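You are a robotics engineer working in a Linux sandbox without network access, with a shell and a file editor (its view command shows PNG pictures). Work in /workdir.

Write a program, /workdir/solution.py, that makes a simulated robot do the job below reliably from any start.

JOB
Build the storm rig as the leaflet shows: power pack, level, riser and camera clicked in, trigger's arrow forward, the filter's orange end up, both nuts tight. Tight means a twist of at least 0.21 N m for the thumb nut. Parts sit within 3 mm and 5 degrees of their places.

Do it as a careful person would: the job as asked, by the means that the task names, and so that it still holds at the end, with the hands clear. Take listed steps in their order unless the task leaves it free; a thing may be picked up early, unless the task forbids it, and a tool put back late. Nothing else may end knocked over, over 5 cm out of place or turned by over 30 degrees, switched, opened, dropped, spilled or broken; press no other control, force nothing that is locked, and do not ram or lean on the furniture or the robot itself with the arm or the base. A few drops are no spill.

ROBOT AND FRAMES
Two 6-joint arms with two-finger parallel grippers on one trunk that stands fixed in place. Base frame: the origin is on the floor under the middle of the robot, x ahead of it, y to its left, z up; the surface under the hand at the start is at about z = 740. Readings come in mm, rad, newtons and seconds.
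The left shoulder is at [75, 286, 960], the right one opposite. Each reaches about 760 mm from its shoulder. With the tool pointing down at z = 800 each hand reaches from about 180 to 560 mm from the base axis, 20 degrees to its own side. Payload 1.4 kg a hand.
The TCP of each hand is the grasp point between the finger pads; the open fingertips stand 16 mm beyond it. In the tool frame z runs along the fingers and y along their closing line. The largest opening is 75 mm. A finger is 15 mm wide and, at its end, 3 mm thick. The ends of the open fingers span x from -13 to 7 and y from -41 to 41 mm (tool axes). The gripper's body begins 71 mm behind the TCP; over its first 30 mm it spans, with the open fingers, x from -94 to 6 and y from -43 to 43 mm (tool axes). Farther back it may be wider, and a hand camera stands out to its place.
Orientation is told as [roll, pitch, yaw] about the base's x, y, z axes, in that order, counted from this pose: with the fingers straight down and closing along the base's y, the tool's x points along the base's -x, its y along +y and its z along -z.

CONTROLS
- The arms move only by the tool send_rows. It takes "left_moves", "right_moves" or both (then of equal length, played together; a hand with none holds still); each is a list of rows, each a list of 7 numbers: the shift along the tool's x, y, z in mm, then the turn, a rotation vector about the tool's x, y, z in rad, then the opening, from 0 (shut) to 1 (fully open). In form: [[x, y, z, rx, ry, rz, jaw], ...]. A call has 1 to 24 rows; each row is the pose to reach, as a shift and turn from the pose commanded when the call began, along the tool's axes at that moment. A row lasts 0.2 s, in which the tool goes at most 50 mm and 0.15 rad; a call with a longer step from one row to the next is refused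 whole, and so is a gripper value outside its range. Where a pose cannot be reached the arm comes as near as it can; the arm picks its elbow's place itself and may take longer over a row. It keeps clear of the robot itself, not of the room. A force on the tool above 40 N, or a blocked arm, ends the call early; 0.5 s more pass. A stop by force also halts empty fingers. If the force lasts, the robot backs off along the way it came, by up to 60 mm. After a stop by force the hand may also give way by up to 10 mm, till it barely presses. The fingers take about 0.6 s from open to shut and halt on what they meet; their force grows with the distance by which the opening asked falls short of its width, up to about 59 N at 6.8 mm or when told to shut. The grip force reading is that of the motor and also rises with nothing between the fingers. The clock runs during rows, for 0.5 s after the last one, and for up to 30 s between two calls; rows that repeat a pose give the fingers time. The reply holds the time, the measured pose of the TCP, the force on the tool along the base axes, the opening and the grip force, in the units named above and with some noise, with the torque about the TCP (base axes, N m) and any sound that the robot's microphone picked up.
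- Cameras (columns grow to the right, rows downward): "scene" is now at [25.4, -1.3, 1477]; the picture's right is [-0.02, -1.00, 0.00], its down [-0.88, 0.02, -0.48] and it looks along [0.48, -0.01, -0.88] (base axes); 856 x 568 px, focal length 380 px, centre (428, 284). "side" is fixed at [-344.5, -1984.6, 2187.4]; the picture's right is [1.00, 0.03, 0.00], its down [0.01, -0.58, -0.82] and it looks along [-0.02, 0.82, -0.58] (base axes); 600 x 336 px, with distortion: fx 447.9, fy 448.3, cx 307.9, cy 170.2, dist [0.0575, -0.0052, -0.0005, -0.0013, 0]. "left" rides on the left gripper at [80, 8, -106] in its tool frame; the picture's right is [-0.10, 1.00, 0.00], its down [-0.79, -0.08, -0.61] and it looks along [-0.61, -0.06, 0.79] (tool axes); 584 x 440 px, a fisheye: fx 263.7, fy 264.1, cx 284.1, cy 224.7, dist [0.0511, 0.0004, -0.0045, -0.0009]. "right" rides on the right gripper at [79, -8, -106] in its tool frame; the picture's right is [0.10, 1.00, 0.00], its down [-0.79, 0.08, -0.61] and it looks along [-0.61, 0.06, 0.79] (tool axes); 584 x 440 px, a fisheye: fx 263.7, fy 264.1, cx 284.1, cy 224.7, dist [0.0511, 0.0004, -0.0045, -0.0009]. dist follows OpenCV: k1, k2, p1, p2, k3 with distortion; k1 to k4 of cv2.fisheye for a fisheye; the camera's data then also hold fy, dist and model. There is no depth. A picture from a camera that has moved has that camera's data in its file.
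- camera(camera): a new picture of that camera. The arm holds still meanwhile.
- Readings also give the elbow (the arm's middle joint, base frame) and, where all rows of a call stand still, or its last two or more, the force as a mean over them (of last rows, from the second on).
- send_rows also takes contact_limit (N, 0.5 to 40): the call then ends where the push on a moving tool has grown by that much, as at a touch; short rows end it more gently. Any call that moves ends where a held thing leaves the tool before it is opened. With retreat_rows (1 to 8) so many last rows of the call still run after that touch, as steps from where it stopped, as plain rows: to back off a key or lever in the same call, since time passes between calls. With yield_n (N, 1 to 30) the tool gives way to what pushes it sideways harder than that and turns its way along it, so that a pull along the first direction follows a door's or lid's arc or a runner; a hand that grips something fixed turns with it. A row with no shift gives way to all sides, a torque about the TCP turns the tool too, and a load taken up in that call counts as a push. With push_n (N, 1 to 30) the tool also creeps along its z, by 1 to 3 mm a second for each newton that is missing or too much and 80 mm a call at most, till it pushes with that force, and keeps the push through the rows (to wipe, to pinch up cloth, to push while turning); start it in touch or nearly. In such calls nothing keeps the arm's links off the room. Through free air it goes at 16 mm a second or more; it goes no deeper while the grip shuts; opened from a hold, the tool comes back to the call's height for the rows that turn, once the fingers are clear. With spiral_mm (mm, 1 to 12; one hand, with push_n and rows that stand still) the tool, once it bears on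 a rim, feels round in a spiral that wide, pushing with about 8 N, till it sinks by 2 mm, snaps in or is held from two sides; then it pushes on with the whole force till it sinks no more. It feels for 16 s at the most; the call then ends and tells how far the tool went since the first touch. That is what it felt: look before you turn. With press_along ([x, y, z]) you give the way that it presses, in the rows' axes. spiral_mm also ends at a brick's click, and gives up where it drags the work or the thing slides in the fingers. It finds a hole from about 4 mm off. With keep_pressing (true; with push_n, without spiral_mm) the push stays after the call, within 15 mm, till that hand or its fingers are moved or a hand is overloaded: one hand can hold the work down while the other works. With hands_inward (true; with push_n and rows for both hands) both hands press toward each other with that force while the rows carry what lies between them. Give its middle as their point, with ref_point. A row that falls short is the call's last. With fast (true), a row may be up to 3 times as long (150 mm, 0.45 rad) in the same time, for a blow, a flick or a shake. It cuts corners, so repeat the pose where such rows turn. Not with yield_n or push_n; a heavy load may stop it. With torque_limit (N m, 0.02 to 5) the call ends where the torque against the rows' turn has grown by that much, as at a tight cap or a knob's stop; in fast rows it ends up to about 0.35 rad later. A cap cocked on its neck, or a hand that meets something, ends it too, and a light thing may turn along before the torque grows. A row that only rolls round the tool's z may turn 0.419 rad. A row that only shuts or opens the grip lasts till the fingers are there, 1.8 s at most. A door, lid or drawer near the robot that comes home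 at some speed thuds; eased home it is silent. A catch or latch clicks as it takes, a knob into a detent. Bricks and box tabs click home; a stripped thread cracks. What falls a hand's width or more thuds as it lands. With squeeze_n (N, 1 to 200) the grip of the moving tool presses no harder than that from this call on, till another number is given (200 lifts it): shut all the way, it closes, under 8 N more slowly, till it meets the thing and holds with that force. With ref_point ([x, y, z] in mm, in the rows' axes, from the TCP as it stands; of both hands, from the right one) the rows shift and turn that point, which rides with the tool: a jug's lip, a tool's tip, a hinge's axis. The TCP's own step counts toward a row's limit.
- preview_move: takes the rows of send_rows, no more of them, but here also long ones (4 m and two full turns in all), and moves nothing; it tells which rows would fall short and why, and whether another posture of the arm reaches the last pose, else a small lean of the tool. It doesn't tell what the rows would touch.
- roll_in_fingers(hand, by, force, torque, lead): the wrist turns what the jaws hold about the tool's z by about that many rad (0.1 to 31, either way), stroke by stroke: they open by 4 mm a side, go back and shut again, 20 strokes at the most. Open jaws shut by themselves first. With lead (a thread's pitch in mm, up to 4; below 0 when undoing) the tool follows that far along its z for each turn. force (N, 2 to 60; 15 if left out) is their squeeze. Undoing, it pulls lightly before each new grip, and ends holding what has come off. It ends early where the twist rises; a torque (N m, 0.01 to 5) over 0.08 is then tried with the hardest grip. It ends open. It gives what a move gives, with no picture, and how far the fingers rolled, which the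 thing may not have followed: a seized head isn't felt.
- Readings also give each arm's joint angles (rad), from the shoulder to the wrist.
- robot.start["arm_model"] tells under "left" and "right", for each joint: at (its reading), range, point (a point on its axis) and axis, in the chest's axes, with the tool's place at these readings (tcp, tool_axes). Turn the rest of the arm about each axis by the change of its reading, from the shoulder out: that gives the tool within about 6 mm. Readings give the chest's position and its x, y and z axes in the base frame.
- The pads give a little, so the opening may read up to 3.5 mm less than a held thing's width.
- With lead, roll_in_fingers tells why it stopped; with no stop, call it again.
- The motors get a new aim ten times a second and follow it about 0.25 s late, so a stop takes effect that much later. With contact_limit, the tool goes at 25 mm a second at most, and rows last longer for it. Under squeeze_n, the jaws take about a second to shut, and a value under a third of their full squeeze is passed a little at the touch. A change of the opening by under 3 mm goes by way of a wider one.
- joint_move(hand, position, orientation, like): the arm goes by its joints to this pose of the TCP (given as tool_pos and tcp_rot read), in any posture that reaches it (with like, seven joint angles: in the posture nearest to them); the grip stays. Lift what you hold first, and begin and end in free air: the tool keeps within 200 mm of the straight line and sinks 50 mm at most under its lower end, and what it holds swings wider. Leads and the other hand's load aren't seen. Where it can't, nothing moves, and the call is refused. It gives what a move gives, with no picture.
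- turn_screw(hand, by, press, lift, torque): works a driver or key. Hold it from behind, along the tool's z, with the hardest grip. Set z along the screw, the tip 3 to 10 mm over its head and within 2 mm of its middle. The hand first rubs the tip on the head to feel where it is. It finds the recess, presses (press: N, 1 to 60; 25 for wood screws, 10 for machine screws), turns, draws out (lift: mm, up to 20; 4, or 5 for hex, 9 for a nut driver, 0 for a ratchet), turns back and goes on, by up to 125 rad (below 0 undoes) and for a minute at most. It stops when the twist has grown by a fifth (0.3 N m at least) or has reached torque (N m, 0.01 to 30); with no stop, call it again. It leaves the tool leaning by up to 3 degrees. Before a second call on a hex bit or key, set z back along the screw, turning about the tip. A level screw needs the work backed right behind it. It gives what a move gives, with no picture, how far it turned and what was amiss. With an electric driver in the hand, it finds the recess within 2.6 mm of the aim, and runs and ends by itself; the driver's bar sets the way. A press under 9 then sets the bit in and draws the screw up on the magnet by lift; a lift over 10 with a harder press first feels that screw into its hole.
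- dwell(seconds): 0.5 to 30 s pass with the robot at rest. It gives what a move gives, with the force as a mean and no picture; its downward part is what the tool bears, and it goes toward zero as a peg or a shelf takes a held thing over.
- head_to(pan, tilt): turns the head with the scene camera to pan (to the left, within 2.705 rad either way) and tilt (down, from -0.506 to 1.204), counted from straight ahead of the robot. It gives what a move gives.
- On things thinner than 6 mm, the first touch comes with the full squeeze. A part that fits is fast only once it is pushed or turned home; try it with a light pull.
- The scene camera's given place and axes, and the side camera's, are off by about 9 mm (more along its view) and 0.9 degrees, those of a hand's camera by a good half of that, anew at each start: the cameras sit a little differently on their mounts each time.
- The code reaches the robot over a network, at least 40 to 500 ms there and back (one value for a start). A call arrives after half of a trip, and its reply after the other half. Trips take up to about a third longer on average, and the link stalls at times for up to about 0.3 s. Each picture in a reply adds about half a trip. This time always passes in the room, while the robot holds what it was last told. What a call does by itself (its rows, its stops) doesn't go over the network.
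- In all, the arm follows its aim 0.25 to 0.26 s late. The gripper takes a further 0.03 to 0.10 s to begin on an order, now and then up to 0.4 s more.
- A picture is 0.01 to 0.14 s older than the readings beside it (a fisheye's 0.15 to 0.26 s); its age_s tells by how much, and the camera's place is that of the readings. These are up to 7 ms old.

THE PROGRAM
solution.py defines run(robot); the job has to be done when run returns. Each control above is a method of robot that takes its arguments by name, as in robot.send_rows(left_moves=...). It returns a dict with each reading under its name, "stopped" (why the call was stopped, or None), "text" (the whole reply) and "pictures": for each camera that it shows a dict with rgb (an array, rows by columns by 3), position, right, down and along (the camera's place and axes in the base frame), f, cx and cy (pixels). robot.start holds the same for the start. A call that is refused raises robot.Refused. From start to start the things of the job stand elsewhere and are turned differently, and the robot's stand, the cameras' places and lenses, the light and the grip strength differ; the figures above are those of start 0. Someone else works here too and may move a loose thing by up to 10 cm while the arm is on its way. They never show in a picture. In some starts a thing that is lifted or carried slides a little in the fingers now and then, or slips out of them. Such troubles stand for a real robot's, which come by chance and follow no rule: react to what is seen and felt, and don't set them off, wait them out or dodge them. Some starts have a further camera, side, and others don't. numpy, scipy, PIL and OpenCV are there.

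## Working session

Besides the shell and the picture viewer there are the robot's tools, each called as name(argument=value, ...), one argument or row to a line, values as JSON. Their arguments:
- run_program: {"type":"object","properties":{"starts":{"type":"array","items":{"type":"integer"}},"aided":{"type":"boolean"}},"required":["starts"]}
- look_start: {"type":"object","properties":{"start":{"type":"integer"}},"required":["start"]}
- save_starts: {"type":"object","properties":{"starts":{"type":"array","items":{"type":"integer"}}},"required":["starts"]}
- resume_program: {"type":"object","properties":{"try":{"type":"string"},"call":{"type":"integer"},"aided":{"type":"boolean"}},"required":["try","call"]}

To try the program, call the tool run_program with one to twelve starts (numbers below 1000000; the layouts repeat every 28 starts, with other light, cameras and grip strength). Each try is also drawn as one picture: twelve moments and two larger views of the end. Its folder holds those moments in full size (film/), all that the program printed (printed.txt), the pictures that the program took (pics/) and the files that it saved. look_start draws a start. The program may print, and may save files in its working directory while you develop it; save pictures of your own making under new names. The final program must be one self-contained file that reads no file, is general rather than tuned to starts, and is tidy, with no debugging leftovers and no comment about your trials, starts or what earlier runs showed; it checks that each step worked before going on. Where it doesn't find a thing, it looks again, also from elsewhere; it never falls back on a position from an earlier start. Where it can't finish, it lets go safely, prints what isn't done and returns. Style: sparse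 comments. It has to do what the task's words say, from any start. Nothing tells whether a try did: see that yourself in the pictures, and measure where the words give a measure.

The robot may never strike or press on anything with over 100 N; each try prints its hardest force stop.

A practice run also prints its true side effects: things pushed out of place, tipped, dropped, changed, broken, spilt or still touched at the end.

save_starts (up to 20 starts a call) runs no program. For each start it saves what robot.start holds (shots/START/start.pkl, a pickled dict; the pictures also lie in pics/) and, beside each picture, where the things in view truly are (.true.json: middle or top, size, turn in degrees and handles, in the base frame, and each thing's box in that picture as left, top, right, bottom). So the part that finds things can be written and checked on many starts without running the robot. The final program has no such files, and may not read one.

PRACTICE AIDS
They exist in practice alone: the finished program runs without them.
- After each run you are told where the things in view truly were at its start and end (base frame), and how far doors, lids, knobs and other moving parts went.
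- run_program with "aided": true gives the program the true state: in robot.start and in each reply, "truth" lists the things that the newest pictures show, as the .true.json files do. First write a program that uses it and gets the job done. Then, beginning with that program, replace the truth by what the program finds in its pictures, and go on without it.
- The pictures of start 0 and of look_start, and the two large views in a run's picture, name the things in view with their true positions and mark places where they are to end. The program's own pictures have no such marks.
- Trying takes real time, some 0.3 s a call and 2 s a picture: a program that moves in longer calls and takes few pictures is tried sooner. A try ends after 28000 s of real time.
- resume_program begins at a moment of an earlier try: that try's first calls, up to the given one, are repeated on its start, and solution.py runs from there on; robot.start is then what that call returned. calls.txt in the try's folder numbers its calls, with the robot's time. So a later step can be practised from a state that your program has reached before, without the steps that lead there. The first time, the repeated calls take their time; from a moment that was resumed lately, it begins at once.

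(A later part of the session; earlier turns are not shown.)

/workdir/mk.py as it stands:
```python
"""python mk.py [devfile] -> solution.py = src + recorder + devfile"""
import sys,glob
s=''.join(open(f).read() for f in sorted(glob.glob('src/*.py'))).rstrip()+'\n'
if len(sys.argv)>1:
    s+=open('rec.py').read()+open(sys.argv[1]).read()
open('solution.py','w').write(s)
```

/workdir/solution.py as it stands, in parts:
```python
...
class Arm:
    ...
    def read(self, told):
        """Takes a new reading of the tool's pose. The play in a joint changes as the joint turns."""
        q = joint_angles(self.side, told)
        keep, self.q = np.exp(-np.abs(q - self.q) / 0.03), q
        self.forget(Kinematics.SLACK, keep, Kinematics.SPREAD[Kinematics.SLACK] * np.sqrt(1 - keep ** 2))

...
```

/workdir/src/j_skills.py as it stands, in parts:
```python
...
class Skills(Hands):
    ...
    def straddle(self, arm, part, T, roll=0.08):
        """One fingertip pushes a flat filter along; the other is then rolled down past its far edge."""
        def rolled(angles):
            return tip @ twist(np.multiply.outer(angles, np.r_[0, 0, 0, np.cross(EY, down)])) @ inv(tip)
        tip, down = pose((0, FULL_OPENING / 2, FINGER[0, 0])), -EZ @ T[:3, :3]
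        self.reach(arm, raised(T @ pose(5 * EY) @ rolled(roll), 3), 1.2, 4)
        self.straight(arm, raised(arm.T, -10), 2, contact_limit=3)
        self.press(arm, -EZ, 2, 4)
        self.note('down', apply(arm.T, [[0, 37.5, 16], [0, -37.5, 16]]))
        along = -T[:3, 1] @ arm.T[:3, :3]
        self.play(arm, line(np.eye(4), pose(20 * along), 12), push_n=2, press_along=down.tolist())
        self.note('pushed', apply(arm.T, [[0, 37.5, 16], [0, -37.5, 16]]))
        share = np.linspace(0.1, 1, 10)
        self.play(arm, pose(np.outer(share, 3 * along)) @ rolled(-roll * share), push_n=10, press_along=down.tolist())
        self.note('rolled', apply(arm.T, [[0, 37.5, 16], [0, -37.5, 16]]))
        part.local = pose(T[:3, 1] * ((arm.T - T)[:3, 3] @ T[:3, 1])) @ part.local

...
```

```bash
cd /workdir && sed -i "s/self.note('down', apply/self.note('tip down', apply/" src/j_skills.py && python mk.py tmp/x_drop.py && python -c "
import ast;ast.parse(open('solution.py').read())" && rm -f tmp/ready*.pkl && (nohup sh -c 'python tmp/mock2.py 0 3 LEVEL PACK WEIGHT RISER TRIGGER NUT > tmp/a.txt 2>&1' >/dev/null 2>&1 & nohup sh -c 'sleep 100; python tmp/mock2.py 0 3 CAMERA HOLDER POST ROOF > tmp/b.txt 2>&1' >/dev/null 2>&1 &)
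```

```text
(no output)
```

run_program(
  starts=[13,14,15,16,17,18,20,21,22,23,24,25],
  aided=true,
)

```text
start 13: the program ran to its end; ended at 1344 s after 416 calls; force stops 0; side effects: rig dark on the floor; picture: runs/033_start13/film.png
truly, at the start (base frame, mm): ground plate middle [451.0, -112.0, 760.0], turned -91.0 degrees; lightning trigger middle [365.0, -369.0, 755.0], turned -58.0 degrees; filter holder middle [389.0, -455.0, 781.0], turned -139.0 degrees; square dark filter middle [464.0, -480.0, 782.0], turned -90.0 degrees; tall graduated filter middle [505.0, -480.0, 795.0], turned -90.0 degrees; round weight middle [407.0, 414.0, 748.0], turned 121.0 degrees; round weight middle [624.0, -47.0, 748.0], turned -72.0 degrees; roof post middle [555.0, 320.0, 847.0], turned -90.0 degrees; roof post middle [555.0, 250.0, 847.0], turned -90.0 degrees; rain roof middle [377.0, 155.0, 752.0], turned -10.0 degrees; camera riser middle [307.0, -270.0, 766.0], turned -114.0 degrees; power pack middle [625.0, -363.0, 760.0], turned -27.0 degrees; bubble level middle [348.0, -531.0, 750.0], turned -22.0 degrees; silver camera middle [482.0, -331.0, 788.0], turned -102.0 degrees; thumb nut middle [325.0, -95.0, 747.0], turned 170.0 degrees; thumb nut middle [281.0, -394.0, 747.0], turned -18.0 degrees
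truly, at the end (base frame, mm): ground plate middle [451.0, -112.0, 760.0], turned -91.0 degrees; lightning trigger middle [365.0, -369.0, 755.0], turned -58.0 degrees; filter holder middle [319.0, 319.0, 781.0], turned -78.0 degrees; square dark filter middle [586.0, -925.0, 1.0], turned -30.0 degrees; tall graduated filter middle [505.0, -480.0, 795.0], turned -90.0 degrees; round weight middle [407.0, 414.0, 748.0], turned 121.0 degrees; round weight middle [444.0, 311.0, 748.0], turned -73.0 degrees; roof post middle [555.0, 320.0, 847.0], turned -90.0 degrees; roof post middle [555.0, 250.0, 847.0], turned -90.0 degrees; rain roof middle [402.0, 143.0, 752.0], turned 15.0 degrees; camera riser middle [307.0, -270.0, 766.0], turned -114.0 degrees; power pack middle [625.0, -363.0, 760.0], turned -27.0 degrees; bubble level middle [348.0, -531.0, 750.0], turned -22.0 degrees; silver camera middle [389.0, -613.0, 788.0], turned 48.0 degrees; thumb nut middle [325.0, -95.0, 747.0], turned 170.0 degrees; thumb nut middle [281.0, -394.0, 747.0], turned -18.0 degrees
cpu 496 calls 416 ["('END', True, array([323.3, 327.2, 781.6]), 0, ([319.0, 319.0, 781.0], 0, -78.0))"]

start 14: the program ran to its end; ended at 961 s after 275 calls; force stops 0; side effects: none; picture: runs/033_start14/film.png
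truly, at the start (base frame, mm): ground plate middle [456.0, -131.0, 760.0], turned -93.0 degrees; lightning trigger middle [302.0, -371.0, 755.0], turned 46.0 degrees; filter holder middle [423.0, -609.0, 781.0], turned -17.0 degrees; square dark filter middle [464.0, -530.0, 782.0], turned -90.0 degrees; tall graduated filter middle [505.0, -530.0, 795.0], turned -90.0 degrees; round weight middle [672.0, 289.0, 748.0], turned 141.0 degrees; round weight middle [727.0, 177.0, 748.0], turned -172.0 degrees; roof post middle [555.0, 270.0, 847.0], turned -90.0 degrees; roof post middle [555.0, 200.0, 847.0], turned -90.0 degrees; rain roof middle [388.0, 281.0, 752.0], turned 10.0 degrees; camera riser middle [363.0, -502.0, 766.0], turned -120.0 degrees; power pack middle [618.0, -87.0, 760.0], turned 63.0 degrees; bubble level middle [288.0, -250.0, 750.0], turned -106.0 degrees; silver camera middle [452.0, -387.0, 788.0], turned 177.0 degrees; thumb nut middle [404.0, 134.0, 747.0], turned -25.0 degrees; thumb nut middle [287.0, -193.0, 747.0], turned -179.0 degrees
truly, at the end (base frame, mm): ground plate middle [456.0, -131.0, 760.0], turned -93.0 degrees; lightning trigger middle [302.0, -371.0, 755.0], turned 46.0 degrees; filter holder middle [486.0, 99.0, 781.0], turned 49.0 degrees; square dark filter middle [396.0, 198.0, 744.0], turned 8.0 degrees; tall graduated filter middle [505.0, -530.0, 795.0], turned -90.0 degrees; round weight middle [314.0, 69.0, 748.0], turned 36.0 degrees; round weight middle [727.0, 177.0, 748.0], turned -172.0 degrees; roof post middle [555.0, 270.0, 847.0], turned -90.0 degrees; roof post middle [555.0, 200.0, 847.0], turned -90.0 degrees; rain roof middle [388.0, 281.0, 752.0], turned 10.0 degrees; camera riser middle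 [363.0, -502.0, 766.0], turned -120.0 degrees; power pack middle [618.0, -87.0, 760.0], turned 63.0 degrees; bubble level middle [286.0, -24.0, 753.0], turned -18.0 degrees; silver camera middle [452.0, -387.0, 788.0], turned 177.0 degrees; thumb nut middle [404.0, 134.0, 747.0], turned -25.0 degrees; thumb nut middle [287.0, -193.0, 747.0], turned -179.0 degrees
cpu 300 calls 275 ["('END', True, array([309.5,  66.7, 748. ]), 0, ([314.0, 69.0, 748.0], 0, 36.0))"]

start 15: the program ran to its end; ended at 506 s after 185 calls; force stops 0; side effects: none; picture: runs/033_start15/film.png
truly, at the start (base frame, mm): ground plate middle [455.0, -100.0, 760.0], turned -90.0 degrees; lightning trigger middle [308.0, -349.0, 755.0], turned -61.0 degrees; filter holder middle [569.0, -434.0, 781.0], turned -40.0 degrees; square dark filter middle [464.0, -480.0, 782.0], turned -90.0 degrees; tall graduated filter middle [505.0, -480.0, 795.0], turned -90.0 degrees; round weight middle [561.0, 421.0, 748.0], turned 33.0 degrees; round weight middle [630.0, -148.0, 748.0], turned 116.0 degrees; roof post middle [555.0, 320.0, 847.0], turned -90.0 degrees; roof post middle [555.0, 250.0, 847.0], turned -90.0 degrees; rain roof middle [420.0, 197.0, 752.0], turned 106.0 degrees; camera riser middle [389.0, -529.0, 766.0], turned -146.0 degrees; power pack middle [627.0, 43.0, 760.0], turned -164.0 degrees; bubble level middle [308.0, -113.0, 750.0], turned 72.0 degrees; silver camera middle [418.0, -356.0, 788.0], turned 96.0 degrees; thumb nut middle [305.0, -270.0, 747.0], turned 97.0 degrees; thumb nut middle [307.0, 11.0, 747.0], turned -53.0 degrees
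truly, at the end (base frame, mm): ground plate middle [455.0, -100.0, 760.0], turned -90.0 degrees; lightning trigger middle [308.0, -349.0, 755.0], turned -61.0 degrees; filter holder middle [569.0, -434.0, 781.0], turned -40.0 degrees; square dark filter middle [464.0, -480.0, 782.0], turned -90.0 degrees; tall graduated filter middle [328.0, -90.0, 755.0], turned -155.0 degrees; round weight middle [630.0, -148.0, 748.0], turned 116.0 degrees; roof post middle [555.0, 320.0, 847.0], turned -90.0 degrees; roof post middle [555.0, 250.0, 847.0], turned -90.0 degrees; rain roof middle [367.0, 191.0, 752.0], turned 88.0 degrees; camera riser middle [351.0, 405.0, 766.0], turned -73.0 degrees; power pack middle [627.0, 43.0, 760.0], turned -164.0 degrees; bubble level middle [307.0, -112.0, 750.0], turned 72.0 degrees; silver camera middle [418.0, -356.0, 788.0], turned 96.0 degrees; thumb nut middle [305.0, -270.0, 747.0], turned 97.0 degrees; thumb nut middle [307.0, 11.0, 747.0], turned -53.0 degrees
cpu 154 calls 185 ["('END', True, array([353.8, 183.7, 752.1]), 0, ([367.0, 191.0, 752.0], 0, 88.0))"]

start 16: the program ran to its end; ended at 3201 s after 424 calls; force stops 0; side effects: rig holder on the floor; picture: runs/033_start16/film.png
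truly, at the start (base frame, mm): ground plate middle [359.0, -117.0, 760.0], turned -90.0 degrees; lightning trigger middle [505.0, -459.0, 755.0], turned 55.0 degrees; filter holder middle [357.0, -587.0, 781.0], turned 4.0 degrees; square dark filter middle [364.0, -480.0, 782.0], turned -90.0 degrees; tall graduated filter middle [405.0, -480.0, 795.0], turned -90.0 degrees; round weight middle [448.0, 172.0, 748.0], turned -117.0 degrees; round weight middle [506.0, 76.0, 748.0], turned 159.0 degrees; roof post middle [455.0, 320.0, 847.0], turned -90.0 degrees; roof post middle [455.0, 250.0, 847.0], turned -90.0 degrees; rain roof middle [281.0, 266.0, 752.0], turned 76.0 degrees; camera riser middle [476.0, -364.0, 766.0], turned -41.0 degrees; power pack middle [514.0, -23.0, 760.0], turned -108.0 degrees; bubble level middle [230.0, -207.0, 750.0], turned -31.0 degrees; silver camera middle [304.0, -329.0, 788.0], turned 11.0 degrees; thumb nut middle [207.0, -136.0, 747.0], turned -41.0 degrees; thumb nut middle [523.0, -209.0, 747.0], turned 64.0 degrees
truly, at the end (base frame, mm): ground plate middle [359.0, -117.0, 760.0], turned -90.0 degrees; lightning trigger middle [505.0, -459.0, 755.0], turned 55.0 degrees; filter holder middle [540.0, -1443.0, 11.0], turned -10.0 degrees; square dark filter middle [364.0, -480.0, 782.0], turned -90.0 degrees; tall graduated filter middle [588.0, -587.0, 741.0], turned 158.0 degrees; round weight middle [568.0, 362.0, 748.0], turned 75.0 degrees; round weight middle [506.0, 76.0, 748.0], turned 159.0 degrees; roof post middle [455.0, 320.0, 847.0], turned -90.0 degrees; roof post middle [455.0, 250.0, 847.0], turned -90.0 degrees; rain roof middle [281.0, 266.0, 752.0], turned 76.0 degrees; camera riser middle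 [476.0, -364.0, 766.0], turned -41.0 degrees; power pack middle [514.0, -23.0, 760.0], turned -108.0 degrees; bubble level middle [230.0, -207.0, 750.0], turned -31.0 degrees; silver camera middle [304.0, -329.0, 788.0], turned 11.0 degrees; thumb nut middle [207.0, -136.0, 747.0], turned -41.0 degrees; thumb nut middle [523.0, -209.0, 747.0], turned 64.0 degrees
cpu 2410 calls 424 ["('SKIP', 'bubble level')"]

start 17: the program ran to its end; ended at 519 s after 210 calls; force stops 0; side effects: none; picture: runs/033_start17/film.png
truly, at the start (base frame, mm): ground plate middle [463.0, -132.0, 760.0], turned -98.0 degrees; lightning trigger middle [362.0, -385.0, 755.0], turned 22.0 degrees; filter holder middle [698.0, -578.0, 781.0], turned -67.0 degrees; square dark filter middle [514.0, -530.0, 782.0], turned -90.0 degrees; tall graduated filter middle [555.0, -530.0, 795.0], turned -90.0 degrees; round weight middle [656.0, -65.0, 748.0], turned -161.0 degrees; round weight middle [611.0, 63.0, 748.0], turned 27.0 degrees; roof post middle [605.0, 270.0, 847.0], turned -90.0 degrees; roof post middle [605.0, 200.0, 847.0], turned -90.0 degrees; rain roof middle [480.0, 274.0, 752.0], turned -97.0 degrees; camera riser middle [435.0, -566.0, 766.0], turned 177.0 degrees; power pack middle [654.0, -306.0, 760.0], turned -7.0 degrees; bubble level middle [408.0, -457.0, 750.0], turned -166.0 degrees; silver camera middle [510.0, -372.0, 788.0], turned 85.0 degrees; thumb nut middle [441.0, 63.0, 747.0], turned 176.0 degrees; thumb nut middle [328.0, -129.0, 747.0], turned 103.0 degrees
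truly, at the end (base frame, mm): ground plate middle [463.0, -132.0, 760.0], turned -98.0 degrees; lightning trigger middle [362.0, -385.0, 755.0], turned 22.0 degrees; filter holder middle [698.0, -578.0, 781.0], turned -67.0 degrees; square dark filter middle [347.0, -74.0, 748.0], turned 21.0 degrees; tall graduated filter middle [555.0, -530.0, 795.0], turned -90.0 degrees; round weight middle [656.0, -65.0, 748.0], turned -161.0 degrees; round weight middle [611.0, 63.0, 748.0], turned 27.0 degrees; roof post middle [605.0, 270.0, 847.0], turned -89.0 degrees; roof post middle [605.0, 200.0, 847.0], turned -90.0 degrees; rain roof middle [437.0, 263.0, 752.0], turned 90.0 degrees; camera riser middle [435.0, -566.0, 766.0], turned 177.0 degrees; power pack middle [654.0, -306.0, 760.0], turned -7.0 degrees; bubble level middle [408.0, -457.0, 750.0], turned -166.0 degrees; silver camera middle [504.0, -372.0, 788.0], turned 1.0 degrees; thumb nut middle [441.0, 63.0, 747.0], turned 176.0 degrees; thumb nut middle [328.0, -130.0, 747.0], turned 102.0 degrees
cpu 87 calls 210 ["('END', True, array([600.6, 272.7, 847.1]), 0, ([605.0, 270.0, 847.0], 0, -89.0))"]

start 18: the program ran to its end; ended at 446 s after 127 calls; force stops 0; side effects: none; picture: runs/033_start18/film.png
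truly, at the start (base frame, mm): ground plate middle [401.0, -171.0, 760.0], turned -67.0 degrees; lightning trigger middle [518.0, -430.0, 755.0], turned 4.0 degrees; filter holder middle [368.0, -619.0, 781.0], turned 11.0 degrees; square dark filter middle [414.0, -530.0, 782.0], turned -90.0 degrees; tall graduated filter middle [455.0, -530.0, 795.0], turned -90.0 degrees; round weight middle [603.0, -146.0, 748.0], turned -169.0 degrees; round weight middle [612.0, 230.0, 748.0], turned -165.0 degrees; roof post middle [505.0, 270.0, 847.0], turned -90.0 degrees; roof post middle [505.0, 200.0, 847.0], turned -90.0 degrees; rain roof middle [355.0, 223.0, 752.0], turned -2.0 degrees; camera riser middle [282.0, -377.0, 766.0], turned 47.0 degrees; power pack middle [604.0, -278.0, 760.0], turned 160.0 degrees; bubble level middle [285.0, 65.0, 750.0], turned 165.0 degrees; silver camera middle [413.0, -415.0, 788.0], turned -9.0 degrees; thumb nut middle [540.0, 65.0, 747.0], turned 172.0 degrees; thumb nut middle [345.0, 71.0, 747.0], turned -20.0 degrees
truly, at the end (base frame, mm): ground plate middle [401.0, -171.0, 760.0], turned -67.0 degrees; lightning trigger middle [506.0, -485.0, 755.0], turned 2.0 degrees; filter holder middle [364.0, -619.0, 781.0], turned 12.0 degrees; square dark filter middle [414.0, -530.0, 782.0], turned -90.0 degrees; tall graduated filter middle [460.0, -618.0, 753.0], turned 3.0 degrees; round weight middle [603.0, -146.0, 748.0], turned -169.0 degrees; round weight middle [612.0, 230.0, 748.0], turned -165.0 degrees; roof post middle [505.0, 270.0, 847.0], turned -90.0 degrees; roof post middle [505.0, 200.0, 847.0], turned -90.0 degrees; rain roof middle [355.0, 223.0, 752.0], turned -2.0 degrees; camera riser middle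 [282.0, -377.0, 766.0], turned 47.0 degrees; power pack middle [299.0, -516.0, 760.0], turned 111.0 degrees; bubble level middle [285.0, 65.0, 750.0], turned 165.0 degrees; silver camera middle [546.0, -365.0, 788.0], turned 71.0 degrees; thumb nut middle [540.0, 65.0, 747.0], turned 172.0 degrees; thumb nut middle [345.0, 71.0, 747.0], turned -20.0 degrees
cpu 159 calls 127 ["('END', True, array([ 529.7, -372.7,  788.4]), 0, ([546.0, -365.0, 788.0], 0, 71.0))"]

start 20: the program ran to its end; ended at 645 s after 220 calls; force stops 0; side effects: none; picture: runs/033_start20/film.png
truly, at the start (base frame, mm): ground plate middle [405.0, 0.0, 760.0], turned -90.0 degrees; lightning trigger middle [624.0, -148.0, 755.0], turned 80.0 degrees; filter holder middle [387.0, -513.0, 781.0], turned 41.0 degrees; square dark filter middle [414.0, -380.0, 782.0], turned -90.0 degrees; tall graduated filter middle [455.0, -380.0, 795.0], turned -90.0 degrees; round weight middle [719.0, 203.0, 748.0], turned -7.0 degrees; round weight middle [559.0, 110.0, 748.0], turned 173.0 degrees; roof post middle [505.0, 420.0, 847.0], turned -90.0 degrees; roof post middle [505.0, 350.0, 847.0], turned -90.0 degrees; rain roof middle [339.0, 290.0, 752.0], turned -106.0 degrees; camera riser middle [413.0, -225.0, 766.0], turned 133.0 degrees; power pack middle [564.0, -29.0, 760.0], turned 48.0 degrees; bubble level middle [256.0, -158.0, 750.0], turned 36.0 degrees; silver camera middle [559.0, -271.0, 788.0], turned 169.0 degrees; thumb nut middle [272.0, 85.0, 747.0], turned 84.0 degrees; thumb nut middle [242.0, -33.0, 747.0], turned 38.0 degrees
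truly, at the end (base frame, mm): ground plate middle [405.0, 0.0, 760.0], turned -90.0 degrees; lightning trigger middle [624.0, -148.0, 755.0], turned 80.0 degrees; filter holder middle [387.0, -513.0, 781.0], turned 41.0 degrees; square dark filter middle [412.0, -380.0, 782.0], turned -90.0 degrees; tall graduated filter middle [480.0, -132.0, 758.0], turned -158.0 degrees; round weight middle [549.0, 238.0, 748.0], turned -179.0 degrees; round weight middle [559.0, 110.0, 748.0], turned 173.0 degrees; roof post middle [505.0, 420.0, 847.0], turned -90.0 degrees; roof post middle [476.0, 343.0, 751.0], turned 9.0 degrees; rain roof middle [339.0, 290.0, 752.0], turned -106.0 degrees; camera riser middle [370.0, 517.0, 766.0], turned 111.0 degrees; power pack middle [564.0, -29.0, 760.0], turned 48.0 degrees; bubble level middle [256.0, -158.0, 750.0], turned 36.0 degrees; silver camera middle [559.0, -271.0, 788.0], turned 169.0 degrees; thumb nut middle [272.0, 85.0, 747.0], turned 84.0 degrees; thumb nut middle [242.0, -33.0, 747.0], turned 38.0 degrees
cpu 203 calls 220 ["('END', True, array([354.3, 513.2, 766. ]), 0, ([370.0, 517.0, 766.0], 0, 111.0))"]

start 21: the program ran to its end; ended at 638 s after 231 calls; force stops 0; side effects: none; picture: runs/033_start21/film.png
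truly, at the start (base frame, mm): ground plate middle [359.0, -131.0, 760.0], turned -92.0 degrees; lightning trigger middle [201.0, -315.0, 755.0], turned -31.0 degrees; filter holder middle [241.0, -569.0, 781.0], turned -96.0 degrees; square dark filter middle [364.0, -530.0, 782.0], turned -90.0 degrees; tall graduated filter middle [405.0, -530.0, 795.0], turned -90.0 degrees; round weight middle [644.0, 190.0, 748.0], turned -95.0 degrees; round weight middle [475.0, 55.0, 748.0], turned -105.0 degrees; roof post middle [455.0, 270.0, 847.0], turned -90.0 degrees; roof post middle [455.0, 200.0, 847.0], turned -90.0 degrees; rain roof middle [299.0, 221.0, 752.0], turned -107.0 degrees; camera riser middle [333.0, -334.0, 766.0], turned 180.0 degrees; power pack middle [513.0, -67.0, 760.0], turned 143.0 degrees; bubble level middle [261.0, -340.0, 750.0], turned 91.0 degrees; silver camera middle [492.0, -378.0, 788.0], turned 156.0 degrees; thumb nut middle [236.0, 13.0, 747.0], turned -68.0 degrees; thumb nut middle [226.0, -170.0, 747.0], turned 111.0 degrees
truly, at the end (base frame, mm): ground plate middle [359.0, -131.0, 760.0], turned -92.0 degrees; lightning trigger middle [201.0, -315.0, 755.0], turned -31.0 degrees; filter holder middle [547.0, 324.0, 781.0], turned 102.0 degrees; square dark filter middle [463.0, -145.0, 754.0], turned 7.0 degrees; tall graduated filter middle [405.0, -530.0, 795.0], turned -90.0 degrees; round weight middle [578.0, 125.0, 748.0], turned 165.0 degrees; round weight middle [475.0, 55.0, 748.0], turned -105.0 degrees; roof post middle [455.0, 270.0, 847.0], turned -90.0 degrees; roof post middle [455.0, 200.0, 847.0], turned -90.0 degrees; rain roof middle [299.0, 221.0, 752.0], turned -107.0 degrees; camera riser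 middle [333.0, -334.0, 766.0], turned 180.0 degrees; power pack middle [513.0, -67.0, 760.0], turned 143.0 degrees; bubble level middle [450.0, 392.0, 750.0], turned 5.0 degrees; silver camera middle [492.0, -378.0, 788.0], turned 156.0 degrees; thumb nut middle [236.0, 13.0, 747.0], turned -68.0 degrees; thumb nut middle [226.0, -170.0, 747.0], turned 111.0 degrees
cpu 199 calls 231 ["('END', True, array([440.3, 399.7, 749.3]), 0, ([450.0, 392.0, 750.0], 0, 5.0))"]

start 22: the program ran to its end; ended at 1081 s after 359 calls; force stops 0; side effects: rig nut0 on the floor; picture: runs/033_start22/film.png
truly, at the start (base frame, mm): ground plate middle [427.0, -275.0, 760.0], turned -97.0 degrees; lightning trigger middle [332.0, -648.0, 755.0], turned -120.0 degrees; filter holder middle [544.0, -637.0, 781.0], turned 114.0 degrees; square dark filter middle [414.0, -630.0, 782.0], turned -90.0 degrees; tall graduated filter middle [455.0, -630.0, 795.0], turned -90.0 degrees; round weight middle [506.0, 25.0, 748.0], turned 151.0 degrees; round weight middle [610.0, 186.0, 748.0], turned 135.0 degrees; roof post middle [505.0, 170.0, 847.0], turned -90.0 degrees; roof post middle [505.0, 100.0, 847.0], turned -90.0 degrees; rain roof middle [331.0, 95.0, 752.0], turned -100.0 degrees; camera riser middle [544.0, -494.0, 766.0], turned 161.0 degrees; power pack middle [261.0, -239.0, 760.0], turned -137.0 degrees; bubble level middle [570.0, -326.0, 750.0], turned 149.0 degrees; silver camera middle [407.0, -507.0, 788.0], turned 15.0 degrees; thumb nut middle [564.0, -92.0, 747.0], turned -103.0 degrees; thumb nut middle [293.0, -155.0, 747.0], turned -102.0 degrees
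truly, at the end (base frame, mm): ground plate middle [427.0, -275.0, 760.0], turned -97.0 degrees; lightning trigger middle [332.0, -648.0, 755.0], turned -120.0 degrees; filter holder middle [544.0, -637.0, 781.0], turned 114.0 degrees; square dark filter middle [414.0, -630.0, 782.0], turned -90.0 degrees; tall graduated filter middle [423.0, -60.0, 743.0], turned -171.0 degrees; round weight middle [506.0, 25.0, 748.0], turned 151.0 degrees; round weight middle [610.0, 186.0, 748.0], turned 135.0 degrees; roof post middle [505.0, 170.0, 847.0], turned -90.0 degrees; roof post middle [505.0, 100.0, 847.0], turned -90.0 degrees; rain roof middle [329.0, 96.0, 752.0], turned -99.0 degrees; camera riser middle [544.0, -494.0, 766.0], turned 161.0 degrees; power pack middle [278.0, -118.0, 760.0], turned -104.0 degrees; bubble level middle [419.0, 286.0, 750.0], turned 8.0 degrees; silver camera middle [407.0, -507.0, 788.0], turned 15.0 degrees; thumb nut middle [262.0, -629.0, 7.0], turned 39.0 degrees; thumb nut middle [532.0, 279.0, 747.0], turned 169.0 degrees
cpu 281 calls 359 ["('END', True, array([417.5, 290.3, 749.3]), 0, ([419.0, 286.0, 750.0], 0, 8.0))"]

start 23: the program ran to its end; ended at 1513 s after 405 calls; force stops 0; side effects: none; picture: runs/033_start23/film.png
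truly, at the start (base frame, mm): ground plate middle [427.0, -69.0, 760.0], turned -87.0 degrees; lightning trigger middle [278.0, -424.0, 755.0], turned 151.0 degrees; filter holder middle [273.0, -511.0, 781.0], turned -104.0 degrees; square dark filter middle [414.0, -480.0, 782.0], turned -90.0 degrees; tall graduated filter middle [455.0, -480.0, 795.0], turned -90.0 degrees; round weight middle [593.0, 120.0, 748.0], turned -138.0 degrees; round weight middle [595.0, -130.0, 748.0], turned 51.0 degrees; roof post middle [505.0, 320.0, 847.0], turned -90.0 degrees; roof post middle [505.0, 250.0, 847.0], turned -90.0 degrees; rain roof middle [340.0, 265.0, 752.0], turned 16.0 degrees; camera riser middle [261.0, -235.0, 766.0], turned -46.0 degrees; power pack middle [525.0, -356.0, 760.0], turned 91.0 degrees; bubble level middle [264.0, -333.0, 750.0], turned -62.0 degrees; silver camera middle [399.0, -320.0, 788.0], turned 32.0 degrees; thumb nut middle [255.0, -61.0, 747.0], turned -8.0 degrees; thumb nut middle [239.0, -136.0, 747.0], turned 48.0 degrees
truly, at the end (base frame, mm): ground plate middle [427.0, -69.0, 760.0], turned -87.0 degrees; lightning trigger middle [278.0, -424.0, 755.0], turned 151.0 degrees; filter holder middle [506.0, -571.0, 753.0], turned 18.0 degrees; square dark filter middle [522.0, -508.0, 741.0], turned -82.0 degrees; tall graduated filter middle [454.0, -480.0, 795.0], turned -90.0 degrees; round weight middle [593.0, 120.0, 748.0], turned -138.0 degrees; round weight middle [595.0, -130.0, 748.0], turned 51.0 degrees; roof post middle [505.0, 320.0, 847.0], turned -90.0 degrees; roof post middle [505.0, 250.0, 847.0], turned -90.0 degrees; rain roof middle [340.0, 265.0, 752.0], turned 16.0 degrees; camera riser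 middle [261.0, -235.0, 766.0], turned -46.0 degrees; power pack middle [299.0, -593.0, 760.0], turned 157.0 degrees; bubble level middle [264.0, -333.0, 750.0], turned -62.0 degrees; silver camera middle [478.0, -301.0, 788.0], turned 5.0 degrees; thumb nut middle [255.0, -61.0, 747.0], turned -8.0 degrees; thumb nut middle [239.0, -136.0, 747.0], turned 48.0 degrees
cpu 858 calls 405 ["('END', True, array([ 473.1, -305.8,  788.4]), 0, ([478.0, -301.0, 788.0], 0, 5.0))"]

start 24: the program ran to its end; ended at 3425 s after 654 calls; force stops 0; side effects: rig riser on the floor; rig grad on the floor; picture: runs/033_start24/film.png
truly, at the start (base frame, mm): ground plate middle [419.0, -38.0, 760.0], turned -91.0 degrees; lightning trigger middle [388.0, -371.0, 755.0], turned -56.0 degrees; filter holder middle [377.0, -468.0, 781.0], turned -124.0 degrees; square dark filter middle [464.0, -430.0, 782.0], turned -90.0 degrees; tall graduated filter middle [505.0, -430.0, 795.0], turned -90.0 degrees; round weight middle [652.0, -49.0, 748.0], turned 64.0 degrees; round weight middle [712.0, 186.0, 748.0], turned -24.0 degrees; roof post middle [555.0, 370.0, 847.0], turned -90.0 degrees; roof post middle [555.0, 300.0, 847.0], turned -90.0 degrees; rain roof middle [381.0, 289.0, 752.0], turned 123.0 degrees; camera riser middle [403.0, -252.0, 766.0], turned 41.0 degrees; power pack middle [676.0, -391.0, 760.0], turned -2.0 degrees; bubble level middle [329.0, -213.0, 750.0], turned 72.0 degrees; silver camera middle [575.0, -268.0, 788.0], turned 35.0 degrees; thumb nut middle [370.0, 121.0, 747.0], turned -2.0 degrees; thumb nut middle [313.0, -418.0, 747.0], turned 180.0 degrees
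truly, at the end (base frame, mm): ground plate middle [419.0, -38.0, 760.0], turned -91.0 degrees; lightning trigger middle [307.0, 455.0, 755.0], turned -117.0 degrees; filter holder middle [377.0, -468.0, 781.0], turned -124.0 degrees; square dark filter middle [464.0, -430.0, 782.0], turned -90.0 degrees; tall graduated filter middle [571.0, -903.0, 1.0], turned 62.0 degrees; round weight middle [652.0, -49.0, 748.0], turned 64.0 degrees; round weight middle [712.0, 186.0, 748.0], turned -24.0 degrees; roof post middle [555.0, 370.0, 847.0], turned -90.0 degrees; roof post middle [555.0, 300.0, 847.0], turned -90.0 degrees; rain roof middle [381.0, 289.0, 752.0], turned 123.0 degrees; camera riser middle [124.0, -265.0, 24.0], turned 73.0 degrees; power pack middle [676.0, -391.0, 760.0], turned -2.0 degrees; bubble level middle [329.0, -213.0, 750.0], turned 72.0 degrees; silver camera middle [575.0, -268.0, 788.0], turned 35.0 degrees; thumb nut middle [465.0, 461.0, 747.0], turned -130.0 degrees; thumb nut middle [313.0, -418.0, 747.0], turned 180.0 degrees
cpu 1751 calls 654 ["('END', False, array([ 660.3, -240.4,  814.7]), 72, ([124.0, -265.0, 24.0], 81, 73.0))"]

start 25: the program ran to its end; ended at 1468 s after 441 calls; force stops 0; side effects: rig dark on the floor; picture: runs/033_start25/film.png
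truly, at the start (base frame, mm): ground plate middle [355.0, -122.0, 760.0], turned -92.0 degrees; lightning trigger middle [500.0, -584.0, 755.0], turned -98.0 degrees; filter holder middle [284.0, -440.0, 781.0], turned 64.0 degrees; square dark filter middle [364.0, -480.0, 782.0], turned -90.0 degrees; tall graduated filter middle [405.0, -480.0, 795.0], turned -90.0 degrees; round weight middle [566.0, 120.0, 748.0], turned 133.0 degrees; round weight middle [451.0, 426.0, 748.0], turned 15.0 degrees; roof post middle [455.0, 320.0, 847.0], turned -90.0 degrees; roof post middle [455.0, 250.0, 847.0], turned -90.0 degrees; rain roof middle [316.0, 189.0, 752.0], turned -92.0 degrees; camera riser middle [301.0, -334.0, 766.0], turned 180.0 degrees; power pack middle [516.0, -95.0, 760.0], turned -40.0 degrees; bubble level middle [242.0, -364.0, 750.0], turned -60.0 degrees; silver camera middle [504.0, -376.0, 788.0], turned 35.0 degrees; thumb nut middle [218.0, 4.0, 747.0], turned -162.0 degrees; thumb nut middle [469.0, 43.0, 747.0], turned -169.0 degrees
truly, at the end (base frame, mm): ground plate middle [355.0, -122.0, 760.0], turned -92.0 degrees; lightning trigger middle [500.0, -584.0, 755.0], turned -98.0 degrees; filter holder middle [284.0, -440.0, 781.0], turned 64.0 degrees; square dark filter middle [265.0, -621.0, 1.0], turned -163.0 degrees; tall graduated filter middle [405.0, -480.0, 795.0], turned -90.0 degrees; round weight middle [276.0, -615.0, 748.0], turned -20.0 degrees; round weight middle [451.0, 426.0, 748.0], turned 15.0 degrees; roof post middle [388.0, 47.0, 748.0], turned -69.0 degrees; roof post middle [455.0, 250.0, 847.0], turned -90.0 degrees; rain roof middle [316.0, 189.0, 752.0], turned -92.0 degrees; camera riser middle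 [301.0, -334.0, 766.0], turned 180.0 degrees; power pack middle [516.0, -95.0, 760.0], turned -40.0 degrees; bubble level middle [242.0, -364.0, 750.0], turned -60.0 degrees; silver camera middle [504.0, -376.0, 788.0], turned 35.0 degrees; thumb nut middle [218.0, 4.0, 747.0], turned -162.0 degrees; thumb nut middle [398.0, -628.0, 747.0], turned 124.0 degrees
cpu 453 calls 441 ["('END', True, array([382.8,  41.9, 738.7]), 90, ([388.0, 47.0, 748.0], 90, -69.0))"]
```

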